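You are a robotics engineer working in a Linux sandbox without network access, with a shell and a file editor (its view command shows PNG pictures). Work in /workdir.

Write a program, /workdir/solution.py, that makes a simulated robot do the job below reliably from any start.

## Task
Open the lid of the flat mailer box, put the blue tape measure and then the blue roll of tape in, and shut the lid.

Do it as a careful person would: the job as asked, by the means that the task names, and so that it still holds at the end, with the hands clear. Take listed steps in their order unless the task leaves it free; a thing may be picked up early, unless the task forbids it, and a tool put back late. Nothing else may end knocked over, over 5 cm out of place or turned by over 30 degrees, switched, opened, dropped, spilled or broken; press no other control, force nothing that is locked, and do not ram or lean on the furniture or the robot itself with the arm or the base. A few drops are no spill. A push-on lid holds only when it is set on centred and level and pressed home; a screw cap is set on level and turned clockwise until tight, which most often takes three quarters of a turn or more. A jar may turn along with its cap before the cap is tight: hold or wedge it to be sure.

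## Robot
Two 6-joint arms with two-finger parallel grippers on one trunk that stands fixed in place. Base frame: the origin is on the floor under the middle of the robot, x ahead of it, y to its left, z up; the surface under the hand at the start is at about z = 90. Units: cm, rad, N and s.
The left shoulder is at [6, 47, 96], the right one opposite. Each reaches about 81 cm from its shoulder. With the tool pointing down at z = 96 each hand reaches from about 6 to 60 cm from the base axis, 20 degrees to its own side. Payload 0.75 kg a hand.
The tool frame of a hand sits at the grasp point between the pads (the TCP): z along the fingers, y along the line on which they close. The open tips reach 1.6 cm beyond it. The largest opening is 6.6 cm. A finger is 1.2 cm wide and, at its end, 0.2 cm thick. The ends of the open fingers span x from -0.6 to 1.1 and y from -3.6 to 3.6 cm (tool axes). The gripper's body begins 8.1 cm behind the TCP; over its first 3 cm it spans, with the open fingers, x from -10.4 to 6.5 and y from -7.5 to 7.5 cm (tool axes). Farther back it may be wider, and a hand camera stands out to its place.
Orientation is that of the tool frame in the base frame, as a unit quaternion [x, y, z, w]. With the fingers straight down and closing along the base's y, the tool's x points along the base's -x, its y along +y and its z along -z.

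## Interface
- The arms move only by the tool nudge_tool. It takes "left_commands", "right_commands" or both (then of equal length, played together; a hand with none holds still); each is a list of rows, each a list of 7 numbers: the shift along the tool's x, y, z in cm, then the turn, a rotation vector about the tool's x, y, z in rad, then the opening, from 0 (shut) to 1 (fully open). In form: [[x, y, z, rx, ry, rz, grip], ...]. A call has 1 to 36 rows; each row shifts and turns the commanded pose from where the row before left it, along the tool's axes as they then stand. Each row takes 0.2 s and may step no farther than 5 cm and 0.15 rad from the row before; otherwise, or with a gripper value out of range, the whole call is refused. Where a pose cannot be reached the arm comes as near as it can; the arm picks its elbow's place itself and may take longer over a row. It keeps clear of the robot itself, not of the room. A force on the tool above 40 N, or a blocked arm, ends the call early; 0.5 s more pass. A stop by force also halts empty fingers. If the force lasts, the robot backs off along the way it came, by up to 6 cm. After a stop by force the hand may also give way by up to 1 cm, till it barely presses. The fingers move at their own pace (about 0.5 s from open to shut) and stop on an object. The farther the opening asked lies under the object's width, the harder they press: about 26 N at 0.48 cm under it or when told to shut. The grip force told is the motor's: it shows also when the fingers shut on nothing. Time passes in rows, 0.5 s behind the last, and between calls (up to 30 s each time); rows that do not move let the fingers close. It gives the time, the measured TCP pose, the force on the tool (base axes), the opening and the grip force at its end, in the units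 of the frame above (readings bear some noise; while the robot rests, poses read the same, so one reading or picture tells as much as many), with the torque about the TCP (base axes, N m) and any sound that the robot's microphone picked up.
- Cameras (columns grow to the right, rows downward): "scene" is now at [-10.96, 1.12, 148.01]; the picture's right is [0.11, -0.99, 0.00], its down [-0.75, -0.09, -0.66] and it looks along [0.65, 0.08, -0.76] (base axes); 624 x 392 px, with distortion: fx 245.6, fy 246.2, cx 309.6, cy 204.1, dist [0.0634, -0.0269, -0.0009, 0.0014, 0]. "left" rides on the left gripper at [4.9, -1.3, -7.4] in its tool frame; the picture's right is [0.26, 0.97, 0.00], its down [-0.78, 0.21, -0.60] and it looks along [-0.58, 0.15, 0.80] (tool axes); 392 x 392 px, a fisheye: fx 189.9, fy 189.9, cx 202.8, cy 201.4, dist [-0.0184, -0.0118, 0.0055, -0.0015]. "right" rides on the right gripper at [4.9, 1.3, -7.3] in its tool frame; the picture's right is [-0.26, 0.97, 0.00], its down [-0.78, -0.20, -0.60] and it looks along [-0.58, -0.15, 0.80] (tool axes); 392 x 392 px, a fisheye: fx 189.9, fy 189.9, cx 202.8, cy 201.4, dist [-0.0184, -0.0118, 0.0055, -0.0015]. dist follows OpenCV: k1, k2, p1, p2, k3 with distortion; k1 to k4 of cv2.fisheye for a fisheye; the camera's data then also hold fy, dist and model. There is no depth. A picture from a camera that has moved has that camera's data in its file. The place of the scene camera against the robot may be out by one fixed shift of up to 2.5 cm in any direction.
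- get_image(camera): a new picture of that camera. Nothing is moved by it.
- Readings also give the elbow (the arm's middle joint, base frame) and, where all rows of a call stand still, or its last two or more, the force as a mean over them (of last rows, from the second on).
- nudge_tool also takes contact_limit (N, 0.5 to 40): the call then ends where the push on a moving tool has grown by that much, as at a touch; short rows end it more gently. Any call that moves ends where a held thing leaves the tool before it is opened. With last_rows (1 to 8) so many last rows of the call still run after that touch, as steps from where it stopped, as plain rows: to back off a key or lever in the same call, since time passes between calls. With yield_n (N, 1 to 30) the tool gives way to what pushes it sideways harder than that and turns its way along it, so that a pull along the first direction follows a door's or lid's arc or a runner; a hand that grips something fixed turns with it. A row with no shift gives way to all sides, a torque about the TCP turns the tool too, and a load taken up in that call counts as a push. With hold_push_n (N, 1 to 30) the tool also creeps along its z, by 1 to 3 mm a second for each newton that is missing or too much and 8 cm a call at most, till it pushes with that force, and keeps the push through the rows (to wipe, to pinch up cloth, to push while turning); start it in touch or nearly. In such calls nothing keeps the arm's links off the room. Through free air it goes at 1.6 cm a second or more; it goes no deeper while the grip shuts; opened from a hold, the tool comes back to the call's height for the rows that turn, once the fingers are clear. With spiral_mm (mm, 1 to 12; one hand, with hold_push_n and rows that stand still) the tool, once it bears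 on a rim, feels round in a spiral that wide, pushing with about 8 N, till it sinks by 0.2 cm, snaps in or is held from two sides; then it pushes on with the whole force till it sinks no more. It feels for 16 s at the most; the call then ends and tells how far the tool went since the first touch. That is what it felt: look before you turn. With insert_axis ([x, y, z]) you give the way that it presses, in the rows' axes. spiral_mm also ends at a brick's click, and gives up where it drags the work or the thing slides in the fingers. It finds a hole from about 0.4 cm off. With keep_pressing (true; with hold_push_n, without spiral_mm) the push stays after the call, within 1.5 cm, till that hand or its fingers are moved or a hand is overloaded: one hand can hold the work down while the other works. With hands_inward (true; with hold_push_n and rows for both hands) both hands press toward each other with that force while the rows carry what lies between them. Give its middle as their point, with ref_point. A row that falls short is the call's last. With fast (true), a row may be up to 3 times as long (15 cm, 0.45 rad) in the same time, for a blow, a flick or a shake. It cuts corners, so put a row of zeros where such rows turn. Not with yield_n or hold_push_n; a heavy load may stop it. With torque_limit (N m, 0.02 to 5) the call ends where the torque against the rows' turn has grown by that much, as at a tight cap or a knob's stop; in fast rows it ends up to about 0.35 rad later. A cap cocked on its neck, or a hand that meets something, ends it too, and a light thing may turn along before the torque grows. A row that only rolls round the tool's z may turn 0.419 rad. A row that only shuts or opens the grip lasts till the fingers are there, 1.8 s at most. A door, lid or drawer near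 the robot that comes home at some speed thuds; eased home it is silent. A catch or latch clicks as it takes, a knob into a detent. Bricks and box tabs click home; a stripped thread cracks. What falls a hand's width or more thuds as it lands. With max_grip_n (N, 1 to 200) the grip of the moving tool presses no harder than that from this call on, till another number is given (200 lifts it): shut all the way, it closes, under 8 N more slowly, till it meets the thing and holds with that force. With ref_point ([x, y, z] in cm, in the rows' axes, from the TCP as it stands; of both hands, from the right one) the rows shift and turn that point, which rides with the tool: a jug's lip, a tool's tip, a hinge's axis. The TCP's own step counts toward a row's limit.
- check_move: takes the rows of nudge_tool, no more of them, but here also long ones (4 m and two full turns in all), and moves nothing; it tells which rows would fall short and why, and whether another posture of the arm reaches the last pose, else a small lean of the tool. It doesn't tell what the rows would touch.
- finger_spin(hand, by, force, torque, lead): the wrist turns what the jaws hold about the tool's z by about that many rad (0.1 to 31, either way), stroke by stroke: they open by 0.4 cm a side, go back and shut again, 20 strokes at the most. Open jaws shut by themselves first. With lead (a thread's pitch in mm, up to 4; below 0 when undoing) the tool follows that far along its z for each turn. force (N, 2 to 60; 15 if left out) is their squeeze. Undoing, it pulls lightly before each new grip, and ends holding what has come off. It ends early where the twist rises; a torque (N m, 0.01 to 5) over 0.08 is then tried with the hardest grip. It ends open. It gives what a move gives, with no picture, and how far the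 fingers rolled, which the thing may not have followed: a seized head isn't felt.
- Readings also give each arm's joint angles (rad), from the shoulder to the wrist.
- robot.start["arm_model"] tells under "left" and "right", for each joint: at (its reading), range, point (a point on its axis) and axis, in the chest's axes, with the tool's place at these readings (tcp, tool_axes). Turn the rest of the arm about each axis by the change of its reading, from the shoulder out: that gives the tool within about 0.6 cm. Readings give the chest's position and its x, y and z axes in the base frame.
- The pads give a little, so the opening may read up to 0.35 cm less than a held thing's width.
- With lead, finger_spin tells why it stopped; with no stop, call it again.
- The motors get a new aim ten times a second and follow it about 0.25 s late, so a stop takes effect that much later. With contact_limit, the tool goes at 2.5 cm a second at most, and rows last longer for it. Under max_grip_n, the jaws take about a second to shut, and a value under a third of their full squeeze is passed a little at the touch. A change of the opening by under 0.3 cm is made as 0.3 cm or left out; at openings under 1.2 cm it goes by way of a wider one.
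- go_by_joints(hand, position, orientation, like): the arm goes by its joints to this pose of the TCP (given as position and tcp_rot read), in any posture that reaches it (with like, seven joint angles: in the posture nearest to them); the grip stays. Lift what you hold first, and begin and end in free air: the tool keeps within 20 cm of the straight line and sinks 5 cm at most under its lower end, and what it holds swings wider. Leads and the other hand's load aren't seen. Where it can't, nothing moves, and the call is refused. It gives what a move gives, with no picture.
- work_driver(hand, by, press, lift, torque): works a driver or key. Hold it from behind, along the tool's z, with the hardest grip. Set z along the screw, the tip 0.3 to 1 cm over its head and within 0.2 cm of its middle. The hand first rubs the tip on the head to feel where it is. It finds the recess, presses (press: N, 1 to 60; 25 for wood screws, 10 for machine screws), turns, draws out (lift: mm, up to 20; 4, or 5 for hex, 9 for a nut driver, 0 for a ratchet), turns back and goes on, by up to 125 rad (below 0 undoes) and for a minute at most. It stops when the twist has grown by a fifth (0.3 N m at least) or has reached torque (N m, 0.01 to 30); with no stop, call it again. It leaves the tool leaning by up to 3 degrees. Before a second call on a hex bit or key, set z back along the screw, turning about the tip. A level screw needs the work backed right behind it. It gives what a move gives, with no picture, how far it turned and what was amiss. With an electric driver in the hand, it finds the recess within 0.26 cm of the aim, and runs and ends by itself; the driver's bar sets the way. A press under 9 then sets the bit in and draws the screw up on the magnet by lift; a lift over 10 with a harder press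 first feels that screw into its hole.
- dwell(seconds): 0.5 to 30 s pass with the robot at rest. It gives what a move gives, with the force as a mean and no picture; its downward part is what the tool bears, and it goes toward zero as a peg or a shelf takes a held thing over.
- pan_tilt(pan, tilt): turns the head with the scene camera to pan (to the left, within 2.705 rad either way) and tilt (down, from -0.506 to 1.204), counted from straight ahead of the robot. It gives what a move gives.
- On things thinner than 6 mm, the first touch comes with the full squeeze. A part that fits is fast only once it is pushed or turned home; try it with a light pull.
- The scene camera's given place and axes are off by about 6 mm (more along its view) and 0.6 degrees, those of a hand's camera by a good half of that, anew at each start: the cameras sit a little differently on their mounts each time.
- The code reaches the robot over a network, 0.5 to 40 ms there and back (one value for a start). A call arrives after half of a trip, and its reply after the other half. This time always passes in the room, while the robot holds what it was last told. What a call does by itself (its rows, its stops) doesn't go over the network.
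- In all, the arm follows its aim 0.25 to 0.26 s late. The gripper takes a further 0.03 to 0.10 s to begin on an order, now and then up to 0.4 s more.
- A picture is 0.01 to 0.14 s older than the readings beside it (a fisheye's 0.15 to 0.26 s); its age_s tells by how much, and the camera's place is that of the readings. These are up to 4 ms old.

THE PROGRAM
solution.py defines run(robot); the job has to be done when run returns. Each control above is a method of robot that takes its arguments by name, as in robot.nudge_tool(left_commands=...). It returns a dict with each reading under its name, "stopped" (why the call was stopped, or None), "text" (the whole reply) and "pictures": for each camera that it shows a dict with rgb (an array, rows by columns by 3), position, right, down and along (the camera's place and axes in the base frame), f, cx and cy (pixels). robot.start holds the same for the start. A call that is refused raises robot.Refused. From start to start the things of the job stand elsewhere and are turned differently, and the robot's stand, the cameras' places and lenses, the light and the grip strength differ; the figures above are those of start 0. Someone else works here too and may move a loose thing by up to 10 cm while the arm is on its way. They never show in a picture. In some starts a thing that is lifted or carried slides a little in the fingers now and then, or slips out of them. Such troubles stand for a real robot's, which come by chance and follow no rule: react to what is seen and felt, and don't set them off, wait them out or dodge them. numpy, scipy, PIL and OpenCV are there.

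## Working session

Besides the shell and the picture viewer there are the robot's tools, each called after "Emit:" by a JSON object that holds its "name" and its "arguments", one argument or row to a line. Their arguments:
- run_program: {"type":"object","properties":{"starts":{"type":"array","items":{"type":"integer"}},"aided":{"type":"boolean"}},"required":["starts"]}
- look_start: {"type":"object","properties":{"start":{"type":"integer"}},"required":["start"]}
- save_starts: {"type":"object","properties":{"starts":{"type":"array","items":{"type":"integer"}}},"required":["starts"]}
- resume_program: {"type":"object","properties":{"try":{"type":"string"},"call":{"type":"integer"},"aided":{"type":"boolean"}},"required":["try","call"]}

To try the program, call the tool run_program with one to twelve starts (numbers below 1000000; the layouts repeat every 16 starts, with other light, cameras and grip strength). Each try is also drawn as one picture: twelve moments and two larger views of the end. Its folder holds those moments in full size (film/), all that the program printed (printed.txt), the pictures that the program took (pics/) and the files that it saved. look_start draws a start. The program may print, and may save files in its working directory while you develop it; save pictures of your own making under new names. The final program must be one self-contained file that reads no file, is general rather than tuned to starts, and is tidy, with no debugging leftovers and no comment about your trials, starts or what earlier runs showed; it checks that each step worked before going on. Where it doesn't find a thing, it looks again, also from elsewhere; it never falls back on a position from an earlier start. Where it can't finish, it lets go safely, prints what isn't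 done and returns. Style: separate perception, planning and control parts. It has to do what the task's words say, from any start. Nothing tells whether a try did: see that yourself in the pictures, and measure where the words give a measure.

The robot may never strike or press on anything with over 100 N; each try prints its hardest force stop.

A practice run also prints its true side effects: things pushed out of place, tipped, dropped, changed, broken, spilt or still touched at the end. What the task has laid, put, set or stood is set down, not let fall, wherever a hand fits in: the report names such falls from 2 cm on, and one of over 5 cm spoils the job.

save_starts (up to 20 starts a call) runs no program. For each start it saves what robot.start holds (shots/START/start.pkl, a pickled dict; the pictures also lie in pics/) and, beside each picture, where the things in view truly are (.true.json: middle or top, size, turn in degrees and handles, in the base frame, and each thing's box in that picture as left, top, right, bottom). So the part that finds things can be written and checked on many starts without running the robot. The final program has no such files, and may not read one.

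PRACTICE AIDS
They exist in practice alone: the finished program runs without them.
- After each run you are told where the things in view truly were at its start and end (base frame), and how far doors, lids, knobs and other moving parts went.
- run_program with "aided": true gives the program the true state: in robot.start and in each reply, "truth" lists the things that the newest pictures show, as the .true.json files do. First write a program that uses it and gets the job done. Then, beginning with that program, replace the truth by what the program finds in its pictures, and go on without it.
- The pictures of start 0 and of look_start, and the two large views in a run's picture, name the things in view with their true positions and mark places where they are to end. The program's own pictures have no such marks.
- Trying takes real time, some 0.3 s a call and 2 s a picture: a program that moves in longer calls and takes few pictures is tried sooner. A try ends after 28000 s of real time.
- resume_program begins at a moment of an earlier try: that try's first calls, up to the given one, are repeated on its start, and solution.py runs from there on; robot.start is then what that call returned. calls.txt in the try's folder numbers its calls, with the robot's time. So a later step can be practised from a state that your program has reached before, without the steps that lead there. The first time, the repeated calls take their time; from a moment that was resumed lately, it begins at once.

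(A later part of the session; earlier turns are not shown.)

Emit:
{"name": "run_program", "arguments": {
  "starts": [97,98,103,112,115],
  "aided": true
}}

```text
start 97: the program ran to its end; ended at 338 s after 146 calls; force stops 0; side effects: none; picture: runs/038_start97/film.png
truly, at the start (base frame, cm): white-lined mailer box lid middle [42.8, -4.5, 99.0], turned to -0.0 degrees (shut 0.0, open 150.0); tape measure middle [33.9, 31.7, 93.3], turned 115.0 degrees; white-lined mailer box middle [42.8, -4.5, 94.4], turned 87.0 degrees; insulating tape roll middle [43.9, 31.7, 90.9], turned -40.0 degrees; staple gun lever middle [54.8, 35.6, 103.2], turned to -0.0 degrees (shut 0.0, open 22.0); cable reel fourth socket flap middle [56.8, 64.4, 106.4], turned to 0.0 degrees (shut 0.0, open 95.0); cable reel first socket flap middle [60.4, 60.3, 109.6], turned to 0.0 degrees (shut 0.0, open 95.0); tape gun middle [42.6, -69.9, 93.3], turned -86.0 degrees; staple gun middle [54.5, 33.6, 96.1], turned -99.0 degrees; tape gun tape roll middle [49.8, -63.8, 92.8], turned to 0.1 degrees (shut 0.0, open 360.0); white-lined mailer box end flap middle [32.4, 19.4, 94.6], turned to 43.0 degrees (shut 0.0, open 120.0); cable reel third socket flap middle [58.8, 62.0, 100.9], turned to -0.0 degrees (shut 0.0, open 95.0); cable reel second socket flap middle [62.5, 58.0, 104.1], turned to -0.0 degrees (shut 0.0, open 95.0); tape gun pressure roller middle [47.0, -75.3, 93.6], turned to -0.0 degrees (shut 0.0, open 360.0); tape gun middle [63.8, -48.6, 93.3], turned -112.0 degrees; staple gun magazine slider middle [52.9, 23.4, 91.6], slid to 0.0 (shut 0.0, open 9.0)
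truly, at the end (base frame, cm): white-lined mailer box lid middle [44.2, -4.7, 99.0], turned to -0.0 degrees (shut 0.0, open 150.0); tape measure middle [38.5, 3.0, 92.0], turned -83.0 degrees; white-lined mailer box middle [44.2, -4.7, 94.4], turned 84.0 degrees; insulating tape roll middle [47.3, 9.7, 91.3], turned -41.0 degrees; staple gun lever middle [54.8, 35.6, 103.2], turned to -0.0 degrees (shut 0.0, open 22.0); marker cap middle [42.8, -86.0, 91.0], turned -84.0 degrees; sachet middle [42.8, -94.5, 90.8]; cable reel fourth socket flap middle [56.8, 64.4, 106.4], turned to 0.0 degrees (shut 0.0, open 95.0); cable reel first socket flap middle [60.4, 60.3, 109.6], turned to 0.0 degrees (shut 0.0, open 95.0); staple gun middle [54.5, 33.6, 96.1], turned -99.0 degrees; tape gun middle [42.6, -69.9, 93.3], turned -86.0 degrees; white-lined mailer box end flap middle [35.2, 19.7, 94.6], turned to 43.0 degrees (shut 0.0, open 120.0); cable reel third socket flap middle [58.8, 62.0, 100.9], turned to -0.0 degrees (shut 0.0, open 95.0); tape gun pressure roller middle [47.0, -75.3, 93.6], turned to -0.0 degrees (shut 0.0, open 360.0); sachet middle [36.4, -111.4, 90.8]; cable reel second socket flap middle [62.5, 58.0, 104.1], turned to -0.0 degrees (shut 0.0, open 95.0)
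truly, parts that move: white-lined mailer box lid turns from 0 (shut) to 150 (open) degrees: -0 at the start, -0 to 150 on the way, -0 at the end; staple gun lever turns from 0 (shut) to 22 (open) degrees: -0 at the start, -0 to -0 on the way, -0 at the end; cable reel fourth socket flap turns from 0 (shut) to 95 (open) degrees: 0 at the start, 0 to 0 on the way, 0 at the end; cable reel first socket flap turns from 0 (shut) to 95 (open) degrees: 0 at the start, 0 to 0 on the way, 0 at the end; tape gun tape roll turns from 0 (shut) to 360 (open) degrees: 0.1 at the start, 0.1 to 0.1 on the way, 0.1 at the end; white-lined mailer box end flap turns from 0 (shut) to 120 (open) degrees: 43 at the start, 43 to 43 on the way, 43 at the end; cable reel third socket flap turns from 0 (shut) to 95 (open) degrees: -0 at the start, -0 to -0 on the way, -0 at the end; cable reel second socket flap turns from 0 (shut) to 95 (open) degrees: -0 at the start, -0 to -0 on the way, -0 at the end
Trying the tape measure again: tipped on purpose.
Done: both things are in the box, and its lid is shut.

start 98: the program ran to its end; ended at 531 s after 255 calls; force stops 0; side effects: none; picture: runs/038_start98/film.png
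truly, at the start (base frame, cm): white-lined mailer box lid middle [41.1, -12.3, 99.0], turned to -0.0 degrees (shut 0.0, open 150.0); tape measure middle [45.4, 20.0, 93.3], turned -146.0 degrees; white-lined mailer box middle [41.1, -12.3, 94.4], turned 85.0 degrees; insulating tape roll middle [32.8, 19.5, 90.9], turned -123.0 degrees; cable reel fourth socket flap middle [61.8, 59.4, 106.4], turned to 0.0 degrees (shut 0.0, open 95.0); staple gun lever middle [59.8, 30.6, 103.2], turned to -0.0 degrees (shut 0.0, open 22.0); cable reel first socket flap middle [65.4, 55.3, 109.6], turned to 0.0 degrees (shut 0.0, open 95.0); cable reel third socket flap middle [63.8, 57.0, 100.9], turned to -0.0 degrees (shut 0.0, open 95.0); tape gun middle [47.6, -74.9, 93.3], turned -86.0 degrees; cable reel second socket flap middle [67.5, 53.0, 104.1], turned to -0.0 degrees (shut 0.0, open 95.0); staple gun middle [59.5, 28.6, 96.1], turned -99.0 degrees; tape gun tape roll middle [54.8, -68.8, 92.8], turned to 0.1 degrees (shut 0.0, open 360.0); white-lined mailer box end flap middle [31.5, 11.9, 94.6], turned to 43.0 degrees (shut 0.0, open 120.0); order box long front flap middle [65.4, -25.0, 104.6], turned to 108.0 degrees (shut 0.0, open 190.0); cable reel drum middle [70.4, 61.3, 105.2], turned to 0.0 degrees (shut 0.0, open 360.0); tape gun middle [68.8, -53.6, 93.3], turned -112.0 degrees
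truly, at the end (base frame, cm): white-lined mailer box lid middle [42.9, -13.3, 99.0], turned to -0.0 degrees (shut 0.0, open 150.0); tape measure middle [39.2, 2.9, 92.0], turned -21.0 degrees; white-lined mailer box middle [42.9, -13.3, 94.4], turned 80.0 degrees; insulating tape roll middle [45.3, -2.5, 91.3], turned 166.0 degrees; cable reel fourth socket flap middle [61.8, 59.4, 106.4], turned to 0.0 degrees (shut 0.0, open 95.0); marker cap middle [47.8, -91.0, 91.0], turned -84.0 degrees; tape gun middle [47.6, -74.9, 93.3], turned -86.0 degrees; staple gun lever middle [59.8, 30.6, 103.2], turned to -0.0 degrees (shut 0.0, open 22.0); cable reel first socket flap middle [65.4, 55.3, 109.6], turned to 0.0 degrees (shut 0.0, open 95.0); sachet middle [47.8, -99.5, 90.8]; tape gun pressure roller middle [52.0, -80.3, 93.6], turned to -0.0 degrees (shut 0.0, open 360.0); cable reel third socket flap middle [63.8, 57.0, 100.9], turned to -0.0 degrees (shut 0.0, open 95.0); cable reel second socket flap middle [67.5, 53.0, 104.1], turned to -0.0 degrees (shut 0.0, open 95.0); staple gun middle [59.5, 28.6, 96.1], turned -99.0 degrees; marker pen middle [53.2, -90.4, 90.8], turned -84.0 degrees; sachet middle [41.4, -116.4, 90.8]
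truly, parts that move: white-lined mailer box lid turns from 0 (shut) to 150 (open) degrees: -0 at the start, -0 to 150 on the way, -0 at the end; cable reel fourth socket flap turns from 0 (shut) to 95 (open) degrees: 0 at the start, 0 to 0 on the way, 0 at the end; staple gun lever turns from 0 (shut) to 22 (open) degrees: -0 at the start, -0 to -0 on the way, -0 at the end; cable reel first socket flap turns from 0 (shut) to 95 (open) degrees: 0 at the start, 0 to 0 on the way, 0 at the end; cable reel third socket flap turns from 0 (shut) to 95 (open) degrees: -0 at the start, -0 to -0 on the way, -0 at the end; cable reel second socket flap turns from 0 (shut) to 95 (open) degrees: -0 at the start, -0 to -0 on the way, -0 at the end; tape gun tape roll turns from 0 (shut) to 360 (open) degrees: 0.1 at the start, 0.1 to 0.1 on the way, 0.1 at the end; white-lined mailer box end flap turns from 0 (shut) to 120 (open) degrees: 43 at the start, 43 to 43 on the way, 43 at the end
Trying the tape measure again: tipped on purpose.
Trying the roll of tape again: the left hand was stopped: stopped in row 5 (left hand): the held thing left the tool; the commanded pose is now the measured one.
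Trying the roll of tape again: the left hand was stopped: stopped in row 1 (left hand): the held thing left the tool; the commanded pose is now the measured one.
Trying the roll of tape again: the left hand was stopped: stopped in row 1 (left hand): the held thing left the tool; the commanded pose is now the measured one.
Trying the roll of tape again: the left hand was stopped: stopped in row 6 (left hand): the held thing left the tool; the commanded pose is now the measured one.
Trying the roll of tape again: the left hand was stopped: stopped in row 7 (left hand): the held thing left the tool; the commanded pose is now the measured one.
Done: both things are in the box, and its lid is shut.

start 103: the program ran to its end; ended at 490 s after 194 calls; force stops 2, the hardest at 40 N; side effects: none; picture: runs/038_start103/film.png
truly, at the start (base frame, cm): white-lined mailer box lid middle [39.8, -11.1, 99.0], turned to -0.0 degrees (shut 0.0, open 150.0); tape measure middle [38.6, 37.4, 93.3], turned 111.0 degrees; white-lined mailer box middle [39.8, -11.1, 94.4], turned -90.0 degrees; insulating tape roll middle [46.0, 19.0, 90.9], turned -172.0 degrees; cable reel fourth socket flap middle [56.8, 59.4, 106.4], turned to 0.0 degrees (shut 0.0, open 95.0); cable reel first socket flap middle [60.4, 55.3, 109.6], turned to 0.0 degrees (shut 0.0, open 95.0); staple gun lever middle [54.8, 30.6, 103.2], turned to -0.0 degrees (shut 0.0, open 22.0); white-lined mailer box end flap middle [51.6, -34.3, 94.6], turned to 43.0 degrees (shut 0.0, open 120.0); cable reel third socket flap middle [58.8, 57.0, 100.9], turned to -0.0 degrees (shut 0.0, open 95.0); cable reel second socket flap middle [62.5, 53.0, 104.1], turned to -0.0 degrees (shut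 0.0, open 95.0); staple gun middle [54.5, 28.6, 96.1], turned -99.0 degrees; tape gun middle [42.6, -74.9, 93.3], turned -86.0 degrees; tape gun tape roll middle [49.8, -68.8, 92.8], turned to 0.1 degrees (shut 0.0, open 360.0); order box long front flap middle [60.4, -25.0, 104.6], turned to 108.0 degrees (shut 0.0, open 190.0); cable reel drum middle [65.4, 61.3, 105.2], turned to 0.0 degrees (shut 0.0, open 360.0); tape gun middle [63.8, -53.6, 93.3], turned -112.0 degrees
truly, at the end (base frame, cm): white-lined mailer box lid middle [39.7, -11.1, 99.0], turned to -0.0 degrees (shut 0.0, open 150.0); tape measure middle [48.9, 44.2, 91.6], turned 134.0 degrees; white-lined mailer box middle [39.7, -11.1, 94.4], turned -90.0 degrees; insulating tape roll middle [46.0, 19.0, 90.9], turned -172.0 degrees; cable reel fourth socket flap middle [56.8, 59.4, 106.4], turned to 0.0 degrees (shut 0.0, open 95.0); cable reel first socket flap middle [60.4, 55.3, 109.6], turned to 0.0 degrees (shut 0.0, open 95.0); staple gun lever middle [54.8, 30.6, 103.2], turned to -0.0 degrees (shut 0.0, open 22.0); white-lined mailer box end flap middle [51.5, -34.3, 94.6], turned to 43.0 degrees (shut 0.0, open 120.0); cable reel third socket flap middle [58.8, 57.0, 100.9], turned to -0.0 degrees (shut 0.0, open 95.0); cable reel second socket flap middle [62.5, 53.0, 104.1], turned to -0.0 degrees (shut 0.0, open 95.0); staple gun middle [54.5, 28.6, 96.1], turned -99.0 degrees; tape gun middle [42.6, -74.9, 93.3], turned -86.0 degrees; tape gun tape roll middle [49.8, -68.8, 92.8], turned to 0.1 degrees (shut 0.0, open 360.0); cable reel drum middle [65.4, 61.3, 105.2], turned to 0.0 degrees (shut 0.0, open 360.0); order box long front flap middle [60.4, -25.0, 104.6], turned to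 108.0 degrees (shut 0.0, open 190.0); tape gun middle [63.8, -53.6, 93.3], turned -112.0 degrees
truly, parts that move: white-lined mailer box lid turns from 0 (shut) to 150 (open) degrees: -0 at the start, -0 to 103.4 on the way, -0 at the end; cable reel fourth socket flap turns from 0 (shut) to 95 (open) degrees: 0 at the start, 0 to 0 on the way, 0 at the end; cable reel first socket flap turns from 0 (shut) to 95 (open) degrees: 0 at the start, 0 to 0 on the way, 0 at the end; staple gun lever turns from 0 (shut) to 22 (open) degrees: -0 at the start, -0 to -0 on the way, -0 at the end; white-lined mailer box end flap turns from 0 (shut) to 120 (open) degrees: 43 at the start, 43 to 43 on the way, 43 at the end; cable reel third socket flap turns from 0 (shut) to 95 (open) degrees: -0 at the start, -0 to -0 on the way, -0 at the end; cable reel second socket flap turns from 0 (shut) to 95 (open) degrees: -0 at the start, -0 to -0 on the way, -0 at the end; tape gun tape roll turns from 0 (shut) to 360 (open) degrees: 0.1 at the start, 0.1 to 0.1 on the way, 0.1 at the end
Trying the tape measure again: tipped on purpose.
Trying the tape measure again: the left hand was stopped: stopped in row 5 (left hand): the held thing left the tool; the commanded pose is now the measured one.
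Trying the tape measure again: the tape measure is not where it was.
Trying the tape measure again: the fingers met something on their way down.
Trying the tape measure again: the fingers met something on their way down.
Trying the tape measure again: the left hand was stopped: stopped in row 1 (left hand): the force on the tool passed its limit at 40 N (the readings are from after the stop); the commanded pose is now the measured one.
Trying the tape measure again: the fingers met something on their way down.
Trying the tape measure again: the left hand was stopped: stopped in row 1 (left hand): the force on the tool passed its limit at 40 N (the readings are from after the stop); the commanded pose is now the measured one.
Stopped, as the tape measure could not be put in. Not done: put the tape measure in, put the roll of tape in, shut the lid.

start 112: the program ran to its end; ended at 369 s after 187 calls; force stops 0; side effects: drawer insulating was dropped, not set down; tape measure was let fall 5 cm into its place; insulating tape roll was let fall 7 cm into its place; picture: runs/038_start112/film.png
truly, at the start (base frame, cm): white-lined mailer box lid middle [40.6, -5.4, 99.0], turned to -0.0 degrees (shut 0.0, open 150.0); tape measure middle [39.1, 37.8, 93.3], turned -23.0 degrees; white-lined mailer box middle [40.6, -5.4, 94.4], turned -92.0 degrees; insulating tape roll middle [34.7, 22.1, 90.9], turned -128.0 degrees; staple gun lever middle [59.8, 35.6, 103.2], turned to -0.0 degrees (shut 0.0, open 22.0); white-lined mailer box end flap middle [51.5, -29.0, 94.6], turned to 43.0 degrees (shut 0.0, open 120.0); tape gun middle [47.6, -69.9, 93.3], turned -86.0 degrees; cable reel fourth socket flap middle [61.8, 64.4, 106.4],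 turned to 0.0 degrees (shut 0.0, open 95.0); tape gun tape roll middle [54.8, -63.8, 92.8], turned to 0.1 degrees (shut 0.0, open 360.0); staple gun middle [59.5, 33.6, 96.1], turned -99.0 degrees; cable reel first socket flap middle [65.4, 60.3, 109.6], turned to 0.0 degrees (shut 0.0, open 95.0); cable reel third socket flap middle [63.8, 62.0, 100.9], turned to -0.0 degrees (shut 0.0, open 95.0); cable reel second socket flap middle [67.5, 58.0, 104.1], turned to -0.0 degrees (shut 0.0, open 95.0); tape gun pressure roller middle [52.0, -75.3, 93.6], turned to -0.0 degrees (shut 0.0, open 360.0); staple gun magazine slider middle [57.9, 23.4, 91.6], slid to 0.0 (shut 0.0, open 9.0); tape gun middle [68.8, -48.6, 93.3], turned -112.0 degrees
truly, at the end (base frame, cm): white-lined mailer box lid middle [40.4, -5.4, 99.0], turned to -0.0 degrees (shut 0.0, open 150.0); tape measure middle [46.4, 3.5, 93.7], turned -48.0 degrees; white-lined mailer box middle [40.4, -5.4, 94.4], turned -92.0 degrees; insulating tape roll middle [36.0, 7.1, 91.3], turned -166.0 degrees; staple gun lever middle [59.8, 35.6, 103.2], turned to -0.0 degrees (shut 0.0, open 22.0); white-lined mailer box end flap middle [51.0, -29.1, 94.6], turned to 43.0 degrees (shut 0.0, open 120.0); tape gun middle [47.6, -69.9, 93.3], turned -86.0 degrees; cable reel fourth socket flap middle [61.8, 64.4, 106.4], turned to 0.0 degrees (shut 0.0, open 95.0); staple gun middle [59.5, 33.6, 96.1], turned -99.0 degrees; tape gun tape roll middle [54.8, -63.8, 92.8], turned to 0.1 degrees (shut 0.0, open 360.0); cable reel first socket flap middle [65.4, 60.3, 109.6], turned to 0.0 degrees (shut 0.0, open 95.0); cable reel third socket flap middle [63.8, 62.0, 100.9], turned to -0.0 degrees (shut 0.0,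 open 95.0); cable reel second socket flap middle [67.5, 58.0, 104.1], turned to -0.0 degrees (shut 0.0, open 95.0); tape gun pressure roller middle [52.0, -75.3, 93.6], turned to -0.0 degrees (shut 0.0, open 360.0); staple gun magazine slider middle [57.9, 23.4, 91.6], slid to 0.0 (shut 0.0, open 9.0); tape gun middle [68.8, -48.6, 93.3], turned -112.0 degrees
truly, parts that move: white-lined mailer box lid turns from 0 (shut) to 150 (open) degrees: -0 at the start, -0 to 102 on the way, -0 at the end; staple gun lever turns from 0 (shut) to 22 (open) degrees: -0 at the start, -0 to -0 on the way, -0 at the end; white-lined mailer box end flap turns from 0 (shut) to 120 (open) degrees: 43 at the start, 43 to 43 on the way, 43 at the end; cable reel fourth socket flap turns from 0 (shut) to 95 (open) degrees: 0 at the start, 0 to 0 on the way, 0 at the end; tape gun tape roll turns from 0 (shut) to 360 (open) degrees: 0.1 at the start, 0.1 to 0.1 on the way, 0.1 at the end; cable reel first socket flap turns from 0 (shut) to 95 (open) degrees: 0 at the start, 0 to 0 on the way, 0 at the end; cable reel third socket flap turns from 0 (shut) to 95 (open) degrees: -0 at the start, -0 to -0 on the way, -0 at the end; cable reel second socket flap turns from 0 (shut) to 95 (open) degrees: -0 at the start, -0 to -0 on the way, -0 at the end
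Trying the tape measure again: dropped on purpose.
Trying the roll of tape again: dropped on purpose.
Trying the roll of tape again: the left hand was stopped: stopped in row 4 (left hand): the held thing left the tool; the commanded pose is now the measured one.
Done: both things are in the box, and its lid is shut.

start 115: the program ran to its end; ended at 331 s after 138 calls; force stops 0; side effects: tape measure was let fall 5 cm into its place; picture: runs/038_start115/film.png
truly, at the start (base frame, cm): white-lined mailer box lid middle [38.9, -14.7, 99.0], turned to -0.0 degrees (shut 0.0, open 150.0); tape measure middle [46.0, 38.2, 93.3], turned -10.0 degrees; white-lined mailer box middle [38.9, -14.7, 94.4], turned -93.0 degrees; insulating tape roll middle [32.0, 34.9, 90.9], turned 153.0 degrees; white-lined mailer box end flap middle [49.1, -38.6, 94.6], turned to 43.0 degrees (shut 0.0, open 120.0); staple gun lever middle [54.8, 35.6, 103.2], turned to -0.0 degrees (shut 0.0, open 22.0); cable reel fourth socket flap middle [56.8, 64.4, 106.4], turned to 0.0 degrees (shut 0.0, open 95.0); tape gun middle [42.6, -69.9, 93.3], turned -86.0 degrees; cable reel first socket flap middle [60.4, 60.3, 109.6], turned to 0.0 degrees (shut 0.0, open 95.0); staple gun middle [54.5, 33.6, 96.1], turned -99.0 degrees; tape gun tape roll middle [49.8, -63.8, 92.8], turned to 0.1 degrees (shut 0.0, open 360.0); cable reel third socket flap middle [58.8, 62.0, 100.9], turned to -0.0 degrees (shut 0.0, open 95.0); cable reel second socket flap middle [62.5, 58.0, 104.1], turned to -0.0 degrees (shut 0.0, open 95.0); tape gun pressure roller middle [47.0, -75.3, 93.6], turned to -0.0 degrees (shut 0.0, open 360.0); tape gun middle [63.8, -48.6, 93.3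], turned -112.0 degrees; staple gun magazine slider middle [52.9, 23.4, 91.6], slid to 0.0 (shut 0.0, open 9.0)
truly, at the end (base frame, cm): white-lined mailer box lid middle [39.0, -14.7, 99.0], turned to -0.0 degrees (shut 0.0, open 150.0); tape measure middle [47.5, 1.1, 92.0], turned -34.0 degrees; white-lined mailer box middle [39.0, -14.7, 94.4], turned -93.0 degrees; insulating tape roll middle [33.0, -1.0, 91.3], turned 127.0 degrees; staple gun lever middle [54.8, 35.6, 103.2], turned to -0.0 degrees (shut 0.0, open 22.0); white-lined mailer box end flap middle [49.2, -38.6, 94.6], turned to 43.0 degrees (shut 0.0, open 120.0); cable reel fourth socket flap middle [56.8, 64.4, 106.4], turned to 0.0 degrees (shut 0.0, open 95.0); cable reel first socket flap middle [60.4, 60.3, 109.6], turned to 0.0 degrees (shut 0.0, open 95.0); staple gun middle [54.5, 33.6, 96.1], turned -99.0 degrees; tape gun middle [42.6, -69.9, 93.3], turned -86.0 degrees; tape gun tape roll middle [49.8, -63.8, 92.8], turned to 0.1 degrees (shut 0.0, open 360.0); cable reel third socket flap middle [58.8, 62.0, 100.9], turned to -0.0 degrees (shut 0.0, open 95.0); cable reel second socket flap middle [62.5, 58.0, 104.1], turned to -0.0 degrees (shut 0.0, open 95.0); tape gun pressure roller middle [47.0, -75.3, 93.6], turned to -0.0 degrees (shut 0.0, open 360.0); tape gun middle [63.8, -48.6, 93.3], turned -112.0 degrees; staple gun magazine slider middle [52.9, 23.4, 91.6], slid to 0.0 (shut 0.0, open 9.0)
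truly, parts that move: white-lined mailer box lid turns from 0 (shut) to 150 (open) degrees: -0 at the start, -0 to 99.6 on the way, -0 at the end; white-lined mailer box end flap turns from 0 (shut) to 120 (open) degrees: 43 at the start, 43 to 43 on the way, 43 at the end; staple gun lever turns from 0 (shut) to 22 (open) degrees: -0 at the start, -0 to -0 on the way, -0 at the end; cable reel fourth socket flap turns from 0 (shut) to 95 (open) degrees: 0 at the start, 0 to 0 on the way, 0 at the end; cable reel first socket flap turns from 0 (shut) to 95 (open) degrees: 0 at the start, 0 to 0 on the way, 0 at the end; tape gun tape roll turns from 0 (shut) to 360 (open) degrees: 0.1 at the start, 0.1 to 0.1 on the way, 0.1 at the end; cable reel third socket flap turns from 0 (shut) to 95 (open) degrees: -0 at the start, -0 to -0 on the way, -0 at the end; cable reel second socket flap turns from 0 (shut) to 95 (open) degrees: -0 at the start, -0 to -0 on the way, -0 at the end
Trying the tape measure again: dropped on purpose.
Trying the tape measure again: the tape measure is not where it was.
Trying the roll of tape again: dropped on purpose.
Done: both things are in the box, and its lid is shut.
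```

```bash
cd /workdir && ls && ls runs | tail -20 && cat build.sh && wc -l src/*
```

```text
build.sh
dev
pics
runs
shots
solution.py
src
src_v0
src_v1
src_v2
src_v3
src_v4
start0
030_start308
031_start308
032_start308
033_start101
033_start105
033_start96
033_start97
033_start98
033_start99
034_start101
035_start100
035_start101
035_start105
035_start97
037_start97
038_start103
038_start112
038_start115
038_start97
038_start98
#!/bin/bash
# usage: build.sh [dev]
cd /workdir; cat src/*.py > solution.py; [ "$1" = dev ] && cat dev/log.py >> solution.py; python -c "import ast;ast.parse(open('solution.py').read())" && wc -l solution.py
  112 src/a_head.py
  219 src/b_models.py
  364 src/c_see.py
  441 src/d_plan.py
  134 src/e_control.py
  352 src/f_job.py
 1622 total
```

```bash
cd /workdir && cat src/f_job.py
```

```text
# ======================================================================================
# The job
# ======================================================================================

ORDER = (MEASURE.name, ROLL.name)
HEAD_POSES = ((0.0, 0.8), (0.4, 0.8), (-0.4, 0.8), (0.0, 1.05))
LID_HELD, LID_OPEN, LID_SHUT = 107 * DEG, 85 * DEG, 4 * DEG
OUT_OF_THE_WAY = shift(20, -88, 113) @ turn(Z, -70 * DEG) @ DOWN


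class Watch:
    """Takes the pictures, and keeps up to date what is known of the bench."""

    def __init__(self, link, hands):
        self.link, self.hands = link, hands
        self.offset, self.wood = np.zeros(3), {}
        self.box = self.overview = self.clutter = None
        self.things, self.in_overview, self.packed = {}, [], set()

    def wanted(self):
        return [name for name in ORDER if name not in self.packed]

    def view(self, camera):
        picture = self.link.picture(camera)
        if camera not in self.wood:
            self.wood[camera] = wood_colour(picture["rgb"])
        return View(picture, self.wood[camera], self.offset if camera == "scene" else 0)

    def scene_view(self):
        view = self.view("scene")
        for hand in self.hands:
            view.hide(hand.balls())
        return view

    def hand_view(self, hand):
        self.link.call("dwell", seconds=0.5)
        view = self.view(hand.side)
        view.hide(placed_balls(hand.pose(), finger_balls(hand.width())))
        view.cover([self.things[name] for name in self.packed])
        return view

    def turn_head(self, pan, tilt):
        self.link.call("pan_tilt", pan=pan, tilt=tilt)

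    def find_box(self):
        for head_pose in HEAD_POSES:
            self.turn_head(*head_pose)
            box = find_shut_box(self.scene_view())
            if box:
                self.offset[2] += BENCH_Z - box.z
                self.box = replace(box, z=BENCH_Z)
                return
        raise Trouble("the box is not to be seen")

    def calibrate(self, hand):
        """Corrects the scene camera's place by the fingertips that are shown to it. Returns whether it saw them."""
        error = camera_error(self.view("scene"), hand.pose(), hand.width())
        if error is not None:
            self.offset -= error
            self.box = replace(self.box, x=self.box.x - error[0], y=self.box.y - error[1])
        return error is not None

    def follow_box(self):
        for _ in range(2):
            box = track_box(self.scene_view(), self.box)
            if box:
                self.box = box
                return box
        raise Trouble("lost sight of the box")

    def survey(self):
        """Looks over the bench for the things that are still to pack, and for what else stands there."""
        view = self.overview = self.scene_view()
        self.things = {name: self.things[name] for name in self.packed}
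        view.cover(self.things.values(), margin=5)
        self.in_overview = [sighting.thing for sighting in find_things(view, self.wanted()).values()]
        self.note(self.in_overview)

    def note(self, things):
        self.things.update({thing.shape.name: thing for thing in things})
        self.clutter = Clutter(clutter_heights(self.overview, self.box, [*self.in_overview, *self.things.values()]))

    def look_round(self, hand):
        """Notes the wanted things that the hand's camera shows."""
        self.note([sighting.thing for sighting in find_things(self.hand_view(hand), self.wanted()).values()])

    def look_closely(self, hand, expected, any_yaw=True):
        """The thing as the hand's camera shows it, where it is expected or elsewhere."""
        name = expected.shape.name
        view = self.hand_view(hand)
        sightings = [fit_thoroughly(view, expected) if any_yaw else fit_near(view, expected, [0]),
                     find_things(view, self.wanted()).get(name)]
        likely = [sighting for sighting in sightings if sighting and sighting.likely()]
        if not likely:
            raise Trouble(f"the {name} is not where it was")
        thing = max(likely, key=lambda sighting: sighting.score * (1.3 if sighting.thing.is_near(expected) else 1)).thing
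        self.note([thing])
        return thing

    def room(self, without=None, lid=True):
        """What is in a hand's way. Card behind the box looks like the bench, so that place is kept clear of anyway."""
        box = self.box
        blocks = box.wall_blocks() + [box.flap_block()] + ([box.lid_block()] if lid else [])
        blocks.append(Block(shift(box.x, box.y, BENCH_Z), (20, -30, 0), (100, 25, 20)))
        return Room(blocks + [thing.block() for name, thing in self.things.items() if name != without], self.clutter)


class LidWork:
    """Opens and shuts the lid with the hand that is next to the box's open end."""

    def __init__(self, watch, hand, keeps_hold):
        self.watch, self.hand, self.keeps_hold = watch, hand, keeps_hold
        self.swing = None
        self.angle = 0.0

    def fork(self, end_angle, leave_at_end):
        """Slides the open fingers round the lid's edge."""
        watch, hand = self.watch, self.hand
        watch.follow_box()
        for _ in range(3):
            box = watch.box
            swing = plan_swing(hand.arm, watch.room(lid=False), box, end_angle, leave_at_end)
            hand.travel(watch.room(), backed_off(swing.poses(box, box.lid)))
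            if watch.follow_box().is_near(box):
                self.swing, self.angle = swing, watch.box.lid
                hand.settle(backed_off(self.fork_pose()), 0.5)
                hand.settle(self.fork_pose(), 0.5)
                return
        raise Trouble("the box does not stay where it is")

    def fork_pose(self):
        return self.swing.poses(self.watch.box, self.angle)

    def swing_to(self, end_angle):
        """Takes the lid along in stages, and follows the box if it slides."""
        angles = np.linspace(self.angle, end_angle, int(abs(end_angle - self.angle) / (3.5 * DEG)) + 2)[1:]
        for stage in np.array_split(angles, len(angles) // 9 + 1):
            self.hand.move(self.swing.poses(self.watch.box, stage))
            self.angle = stage[-1]
            if abs(self.watch.follow_box().lid - self.angle) > 25 * DEG:
                raise Trouble("the lid did not come along")

    def leave(self):
        if self.swing:
            self.swing = None
            self.hand.move(backed_off(self.hand.goal()), step=1.5)

    def bring_to(self, end_angle, leave_at_end, is_there):
        for _ in range(3):
            try:
                if not self.swing:
                    self.fork(end_angle, leave_at_end)
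                self.swing_to(end_angle)
                if leave_at_end:
                    self.leave()
                if is_there(self.watch.follow_box().lid):
                    return
            except Trouble as trouble:
                print(f"Trying the lid again: {trouble}.")
            self.leave()
        raise Trouble("the lid does not stay where it is put")

    def open(self):
        self.bring_to(LID_HELD if self.keeps_hold else LID_STOP, not self.keeps_hold, lambda angle: angle > LID_OPEN)

    def shut(self):
        self.bring_to(0.0, True, lambda angle: angle < LID_SHUT)


class Packing:
    """Takes things from the bench and sets them down in the open box."""

    def __init__(self, watch, hand):
        self.watch, self.hand = watch, hand
        self.has_slipped = False

    def pack(self, name):
        """A thing that slips out is taken up again and set down, even if it has landed in the box."""
        for _ in range(8):
            try:
                thing = self.locate(name)
                if self.has_slipped or not self.watch.box.holds(thing):
                    self.has_slipped = False
                    thing = self.transfer(name)
                if self.watch.box.holds(thing):
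                    self.watch.packed.add(name)
                    return
            except Trouble as trouble:
                print(f"Trying the {name} again: {trouble}.")
                self.withdraw()
        raise Trouble(f"the {name} could not be put in")

    def locate(self, name):
        """Looks for a thing with the scene camera, then from above with the hand's."""
        watch, hand = self.watch, self.hand
        last_places = [watch.things[name].middle()] if name in watch.things else []
        last_places.append(origin(hand.pose()))
        hand.travel(watch.room(), hand.home)
        watch.follow_box()
        watch.survey()
        for point in last_places + search_points(watch.box):
            if name in watch.things:
                break
            pose = plan_look(hand.arm, watch.room(), point)
            if pose is not None:
                hand.travel(watch.room(), pose)
                watch.look_round(hand)
        if name not in watch.things:
            raise Trouble(f"the {name} is not to be seen")
        return watch.things[name]

    def transfer(self, name):
        """Brings a thing into the box, and returns it as it is seen afterwards."""
        watch, hand = self.watch, self.hand
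        room = watch.room(without=name)
        extra_cost = hindrance(hand.arm, room, watch.box, ROLL) if name != ROLL.name else None
        grip = self.reach_for(name, extra_cost)
        thing = watch.things[name]
        held = self.grasp(thing, grip)
        try:
            place = self.set_down_in_box(thing.shape, held, extra_cost)
        except Trouble:
            self.has_slipped = not hand.holds(thing.shape)
            if not self.has_slipped:
                self.set_down(thing.shape, held, replace(thing, z=BENCH_Z).pose())
            raise
        hand.set_fingers(release_opening(thing.shape))
        hand.rise(10)
        return watch.look_closely(hand, Thing.at(thing.shape, place))

    def reach_for(self, name, extra_cost):
        """Brings the open fingers down beside a thing, with two looks at it on the way. Returns the grip."""
        watch, hand = self.watch, self.hand
        for _ in range(4):
            planned = watch.things[name]
            grip = plan_transfer(hand.arm, watch.room(without=name), watch.box, planned, extra_cost)
            hand.opening = grip.opening
            hand.travel(watch.room(), planned.pose() @ grip.stations[HOVER])
            thing = watch.look_closely(hand, planned)
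            if thing.is_near(planned):
                hand.settle(thing.pose() @ grip.stations[OVER], 0.4)
                thing = watch.look_closely(hand, thing, any_yaw=False)
            if thing.is_near(planned):
                hand.settle(thing.pose() @ grip.stations[OVER], 0.25)
                if not hand.lower(thing.pose() @ grip.stations[BESIDE]):
                    raise Trouble("the fingers met something on their way down")
                return grip
        raise Trouble(f"the {name} does not stay where it is")

    def grasp(self, thing, grip):
        """Returns the tool's pose in the thing's frame. Its height there counts from the bench, on which the thing stands."""
        hand, stations = self.hand, thing.pose() @ grip.stations
        if thing.shape.run_in:
            hand.settle(stations[BESIDE], 0.4)
            hand.move(stations[AROUND], step=0.75)
        hand.settle(stations[GRIPPING], 0.25)
        hand.set_fingers(0, max_grip_n=GRIP_FORCE)
        if not hand.holds(thing.shape):
            raise Trouble(f"the fingers closed to {hand.width():.1f} cm")
        return shift(z=thing.z - BENCH_Z) @ grip.in_thing

    def set_down_in_box(self, shape, held, extra_cost):
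        """Returns the place. If the hand comes to rest too high, or the box has moved meanwhile, it tries once more."""
        watch, hand = self.watch, self.hand
        watch.follow_box()
        for _ in range(2):
            box = watch.box
            place, _ = plan_drop(hand.arm, watch.room(without=shape.name), box, shape, held, extra_cost)
            height = self.set_down(shape, held, place)
            if watch.follow_box().is_near(box) and height < 1.6:
                break
        return place

    def set_down(self, shape, held, place):
        """Carries the held thing to a place and lowers it. Returns how far above it the hand came to rest."""
        hand, goal = self.hand, place @ held
        room, load = self.watch.room(without=shape.name), load_balls(shape, held)
        hand.move(plan_lift(hand.arm, room, hand.goal(), np.vstack([hand_balls(shape.width), load])), step=1.2)
        hand.travel(room, shift(z=CARRY_HEIGHT) @ goal, load)
        hand.settle(shift(z=CARRY_HEIGHT) @ goal, 0.4, weights=(1, 1, 0))
        hand.touch_down(goal)
        if not hand.holds(shape):
            raise Trouble(f"the {shape.name} is no longer in the fingers")
        return hand.pose()[2, 3] - goal[2, 3]

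    def withdraw(self):
        """Opens the fingers and takes the hand straight up, clear of the things."""
        self.hand.set_fingers(FULL_OPENING)
        self.hand.follow(shift(z=max(BENCH_Z + 13 - self.hand.pose()[2, 3], 0)) @ self.hand.goal(), step=1.2)


class Job:
    def __init__(self, robot):
        link = Link(robot)
        self.left, self.right = Hand(link, "left"), Hand(link, "right")
        self.watch = Watch(link, (self.left, self.right))
        self.packing = Packing(self.watch, self.left)
        self.lid = None

    def steps(self):
        return [("find the box", self.prepare), ("open the lid", lambda: self.lid.open()),
                *[(f"put the {name} in", lambda name=name: self.packing.pack(name)) for name in ORDER],
                ("shut the lid", self.shut)]

    def prepare(self):
        """Finds the box, squares the scene camera with the hands and shares out the work."""
        watch, left = self.watch, self.left
        watch.find_box()
        watch.survey()
        for pose in plan_show(left.arm, watch.room(), watch.box, watch.overview.eye):
            left.travel(watch.room(), pose)
            if watch.calibrate(left):
                break
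        else:
            raise Trouble("the scene camera does not show the fingertips")
        left.travel(watch.room(), left.home)
        watch.follow_box()
        watch.survey()
        if np.cos(watch.box.heading) > 0:
            self.right.move(between(self.right.goal(), OUT_OF_THE_WAY))
            self.lid = LidWork(watch, left, keeps_hold=False)
        else:
            self.lid = LidWork(watch, self.right, keeps_hold=True)

    def shut(self):
        self.left.set_fingers(FULL_OPENING)
        self.left.travel(self.watch.room(), self.left.home)
        self.lid.shut()

    def stand_clear(self):
        """Lowers the lid if a hand still keeps it up, and takes the hands away."""
        if self.lid and self.lid.swing:
            self.shut()
        if self.lid:
            for hand in (self.left, self.lid.hand):
                hand.travel(self.watch.room(), hand.home)


def run(robot):
    job = Job(robot)
    steps = job.steps()
    try:
        while steps:
            steps[0][1]()
            steps.pop(0)
        print("Done: both things are in the box, and its lid is shut.")
    except Trouble as trouble:
        print(f"Stopped, as {trouble}. Not done: {', '.join(name for name, _ in steps)}.")
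    try:
        job.stand_clear()
    except Trouble as trouble:
        print(f"The hands stay where they are, as {trouble}.")
```

```bash
cd /workdir && cat src/e_control.py && cat dev/mishap.py && cat dev/log.py
```

```text
# ======================================================================================
# Control
# ======================================================================================

MAX_ROWS = 36
GRIP_FORCE = 22.0


class Link:
    """The robot together with its latest readings."""

    def __init__(self, robot):
        self.robot = robot
        self.start = robot.start
        self.readings = dict(robot.start)

    def call(self, control, **arguments):
        try:
            reply = getattr(self.robot, control)(**arguments)
        except self.robot.Refused as refusal:
            raise Trouble(f"{control} was refused: {refusal}") from refusal
        self.readings.update(reply)
        return reply

    def picture(self, camera):
        return self.call("get_image", camera=camera)["pictures"][camera]


class Hand:
    """Moves one hand along poses given in the base frame."""

    def __init__(self, link, side):
        self.link, self.side = link, side
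        self.arm = Arm(side, link.start)
        self.home = self.aim = self.pose()
        self.trim = np.zeros(3)
        self.opening = FULL_OPENING

    def reading(self, name):
        return np.array(self.link.readings[f"{self.side}_{name}"])

    def pose(self):
        pose = shift(*self.reading("position"))
        pose[:3, :3] = Rotation.from_quat(self.reading("tcp_rot")).as_matrix()
        return pose

    def width(self):
        return float(self.reading("width"))

    def balls(self):
        """Balls that cover the hand and the arm where they are now."""
        pose = self.pose()
        joints = [origin(pose @ shift(z=-self.arm.hand)), self.reading("elbow"), self.arm.shoulder]
        links = np.vstack([np.linspace(a, b, 10) for a, b in zip(joints, joints[1:])])
        arm_balls = np.column_stack([links, np.full(len(links), ARM_RADIUS)])
        return np.vstack([placed_balls(pose, hand_balls(self.width())), arm_balls])

    def play(self, rows, **options):
        commands = [[*map(float, row), self.opening / FULL_OPENING] for row in rows]
        return self.link.call("nudge_tool", **{f"{self.side}_commands": commands}, **options)

    def follow(self, path, step=2.5, **options):
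        """Goes through the poses at up to step cm a row. Returns why it was stopped, or None."""
        rows, aims = [], []
        aim = self.aim
        for pose in shift(*self.trim) @ np.reshape(path, (-1, 4, 4)):
            change = np.linalg.inv(aim) @ pose
            spin = rotation_vector(change)
            count = int(max(length(origin(change)) / step, length(spin) / 0.13)) + 1
            for k in range(count):
                move = twist(-spin * k / count)[:3, :3] @ origin(change) / count
                rows.append([*move, *spin / count])
                aim = aim @ shift(*move) @ twist(spin / count)
                aims.append(aim)
        for first in range(0, len(rows), MAX_ROWS):
            batch = rows[first:first + MAX_ROWS]
            reply = self.play(batch, **options)
            self.aim = aims[first + len(batch) - 1]
            why = reply["stopped"] or ("out of reach" if "out of reach" in reply["text"] else None)
            if why:
                self.aim, self.trim = self.pose(), np.zeros(3)
                return why
        return None

    def move(self, path, **options):
        why = self.follow(path, **options)
        if why:
            raise Trouble(f"the {self.side} hand was stopped: {why}")

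    def goal(self):
        """Where the hand was last told to be."""
        return shift(*-self.trim) @ self.aim

    def rise(self, by):
        self.move(shift(z=by) @ self.goal(), step=1.2)

    def travel(self, room, goal, load=None):
        """Goes to the goal by a free way; load are the balls round a thing in the hand."""
        if np.allclose(goal, self.goal(), atol=0.01):
            return
        path = plan_travel(self.arm, room, self.goal(), goal, hand_balls(max(self.width(), self.opening)), load)
        self.trim = np.zeros(3)
        self.move(path)

    def settle(self, goal, tolerance=0.3, weights=(1, 1, 1)):
        """Goes to a goal nearby and takes out what the soft joints leave of the way."""
        self.move(goal, step=1.5)
        for _ in range(3):
            error = (origin(goal) - origin(self.pose())) * weights
            if length(error) < tolerance:
                break
            self.trim = np.clip(self.trim + 0.8 * error, -2, 2)
            self.move(goal, step=1.5)

    def lower(self, goal):
        """Goes down till it meets something, and returns whether it got to the goal. A first stop may be mere friction."""
        return any(self.follow(goal, step=0.4, contact_limit=limit) is None for limit in (15, 22))

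    def touch_down(self, goal):
        """Lowers a held thing till the hand no longer follows; in the force reading, friction hides so light a touch."""
        self.follow(shift(z=0.9) @ goal, step=0.4)
        for rise in (0.2, -0.5, -1.2, -1.9):
            height = self.pose()[2, 3]
            if self.follow(shift(z=rise) @ goal, step=0.4) or height - self.pose()[2, 3] < 0.25:
                return

    def set_fingers(self, opening, **options):
        self.opening = opening
        self.play([np.zeros(6)], **options)

    def holds(self, shape):
        return self.opening == 0 and abs(self.width() - shape.width) < 0.9



# ---------------- deliberate mishaps (practice only) ----------------
import os
_MODE = int(os.getcwd().split('start')[-1]) // 16
_done = set()
_sd = Packing.set_down
def set_down(self, shape, held, place):
    hand = self.hand
    if shape.name not in _done:
        _done.add(shape.name)
        if _MODE % 2 == 0 and shape is MEASURE:
            hand.rise(2.5); foot = hand.goal() @ np.linalg.inv(held)
            ways = [foot @ shift(z=1.5) @ turn(X, s * np.linspace(0, 42, 7) * DEG) @ shift(z=-1.5) @ held for s in (-1, 1)]
            hand.move(min(ways, key=lambda w: self.watch.room(without=shape.name).cost(hand.arm, w, hand_balls(6.6)).max()))
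            hand.set_fingers(6.6); hand.rise(8); _log('MISHAP tipped'); raise Trouble('tipped on purpose')
        if _MODE % 2 == 1:
            goal = place @ held; hand.rise(2.5)
            hand.travel(self.watch.room(without=shape.name), shift(z=8) @ goal, load_balls(shape, held))
            hand.set_fingers(6.6); _log('MISHAP dropped'); raise Trouble('dropped on purpose')
    return _sd(self, shape, held, place)
Packing.set_down = set_down


# ---------------- development logging ----------------
import pickle, time, traceback
np.set_printoptions(precision=1, suppress=True, linewidth=200)
SHAPES = (MEASURE, MEASURE_LYING[0], ROLL, MEASURE_LYING[1])
_T, _SHOTS, _LOG, _TAG = {}, [], [], ['']
def _log(*a): _LOG.append(' '.join(str(x) for x in a))
def _tb():
    b = _T['white-lined mailer box']; return np.array([*b['centre'][:2], b['yaw'] - 90, _T['white-lined mailer box lid']['now']])
def _tt(name): return _T.get({'tape measure': 'tape measure', 'roll of tape': 'insulating tape roll'}[name])
_call = Link.call
def call(self, control, **a):
    r = _call(self, control, **a); self.n = getattr(self, 'n', 0) + 1
    for t in r.get('truth', []): _T[t['name']] = t
    if control == 'get_image':
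        cam = a['camera']
        _SHOTS.append(dict(tag=_TAG[0], n=self.n, cam=cam, pic=r['pictures'][cam], truth=dict(_T), seen=[t['name'] for t in r.get('truth', [])], offset=_W[0].offset.copy(), box=_W[0].box and vars(_W[0].box).copy(),
            things={k: (SHAPES.index(v.shape), v.x, v.y, v.yaw, v.z) for k, v in _W[0].things.items()}, packed=set(_W[0].packed),
            readings={k: v for k, v in self.readings.items() if k not in ('pictures', 'truth', 'text', 'arm_model')}))
    if r.get('stopped'): _log('  #%d STOP' % self.n, r['stopped'][:330], a.get('contact_limit', ''))
    return r
Link.call = call
_W = []
_init = Watch.__init__
def init(self, *a): _init(self, *a); _W.append(self)
Watch.__init__ = init
def _wrap(cls, name, after):
    f = getattr(cls, name)
    def g(self, *a, **k):
        _TAG[0] = name
        r = f(self, *a, **k); after(self, a, r); return r
    setattr(cls, name, g)
def _boxline(w):
    b = w.box; e = np.array([b.x, b.y, b.heading / DEG, b.lid / DEG]); s = str(e)
    if _T:
        d = e - _tb(); d[2] = (d[2] + 180) % 360 - 180; s += ' err %s' % d
    return s
def _thingline(t):
    s = '%s%s %s' % (t.shape.name[:4], '_L_M'[SHAPES.index(t.shape)].strip('_'), np.array([t.x, t.y, t.z, t.yaw / DEG]))
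    u = _tt(t.shape.name) if _T else None
    if u: s += ' err %s' % np.array([t.x - u['centre'][0], t.y - u['centre'][1], t.z - u['foot_top_z'][0], 0 if t.shape is ROLL else (t.yaw / DEG - u['yaw'] + 90) % 180 - 90])
    return s
def _n(): return '#%d s%d' % (_W[0].link.n, len(_SHOTS) - 1)
_wrap(Watch, 'find_box', lambda w, a, r: _log(_n(), 'find_box', _boxline(w), 'offset', w.offset))
_wrap(Watch, 'calibrate', lambda w, a, r: _log(_n(), 'calibrate', r, _boxline(w), 'offset', w.offset))
_wrap(Watch, 'follow_box', lambda w, a, r: _log(_n(), 'box', _boxline(w)))
_wrap(Watch, 'survey', lambda w, a, r: _log(_n(), 'survey', *[_thingline(t) for t in w.in_overview]))
_wrap(Watch, 'look_round', lambda w, a, r: _log(_n(), 'round', *[_thingline(t) for t in w.things.values()]))
_wrap(Watch, 'look_closely', lambda w, a, r: _log(_n(), 'close', _thingline(r), 'hand', origin(a[0].pose())))
_wrap(Hand, 'lower', lambda h, a, r: _log(_n(), 'lower', r, origin(h.pose()) - origin(a[0]), h.reading('force')))
_wrap(Hand, 'touch_down', lambda h, a, r: _log(_n(), 'touch_down', origin(h.pose()) - origin(a[0]), 'aim', origin(h.goal()) - origin(a[0]), h.reading('force')))
_wrap(Hand, 'set_fingers', lambda h, a, r: _log(_n(), 'fingers', a[0], h.width(), 'at', origin(h.pose()), 'lean %.0f' % (np.arccos(-h.pose()[2, 2]) / DEG)))
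_wrap(LidWork, 'fork', lambda l, a, r: _log(_n(), 'forked', l.hand.side, l.swing.flip, *(l.swing.stands / (1, DEG, DEG)).T.round().astype(int)))
_run = run
def run(robot):
    t0 = time.process_time()
    try: _run(robot)
    finally:
        open('log.txt', 'w').write('\n'.join(_LOG) + '\ncpu %.0f\n' % (time.process_time() - t0))
        pickle.dump(dict(start=robot.start, shots=_SHOTS), open('shots.pkl', 'wb'))
```

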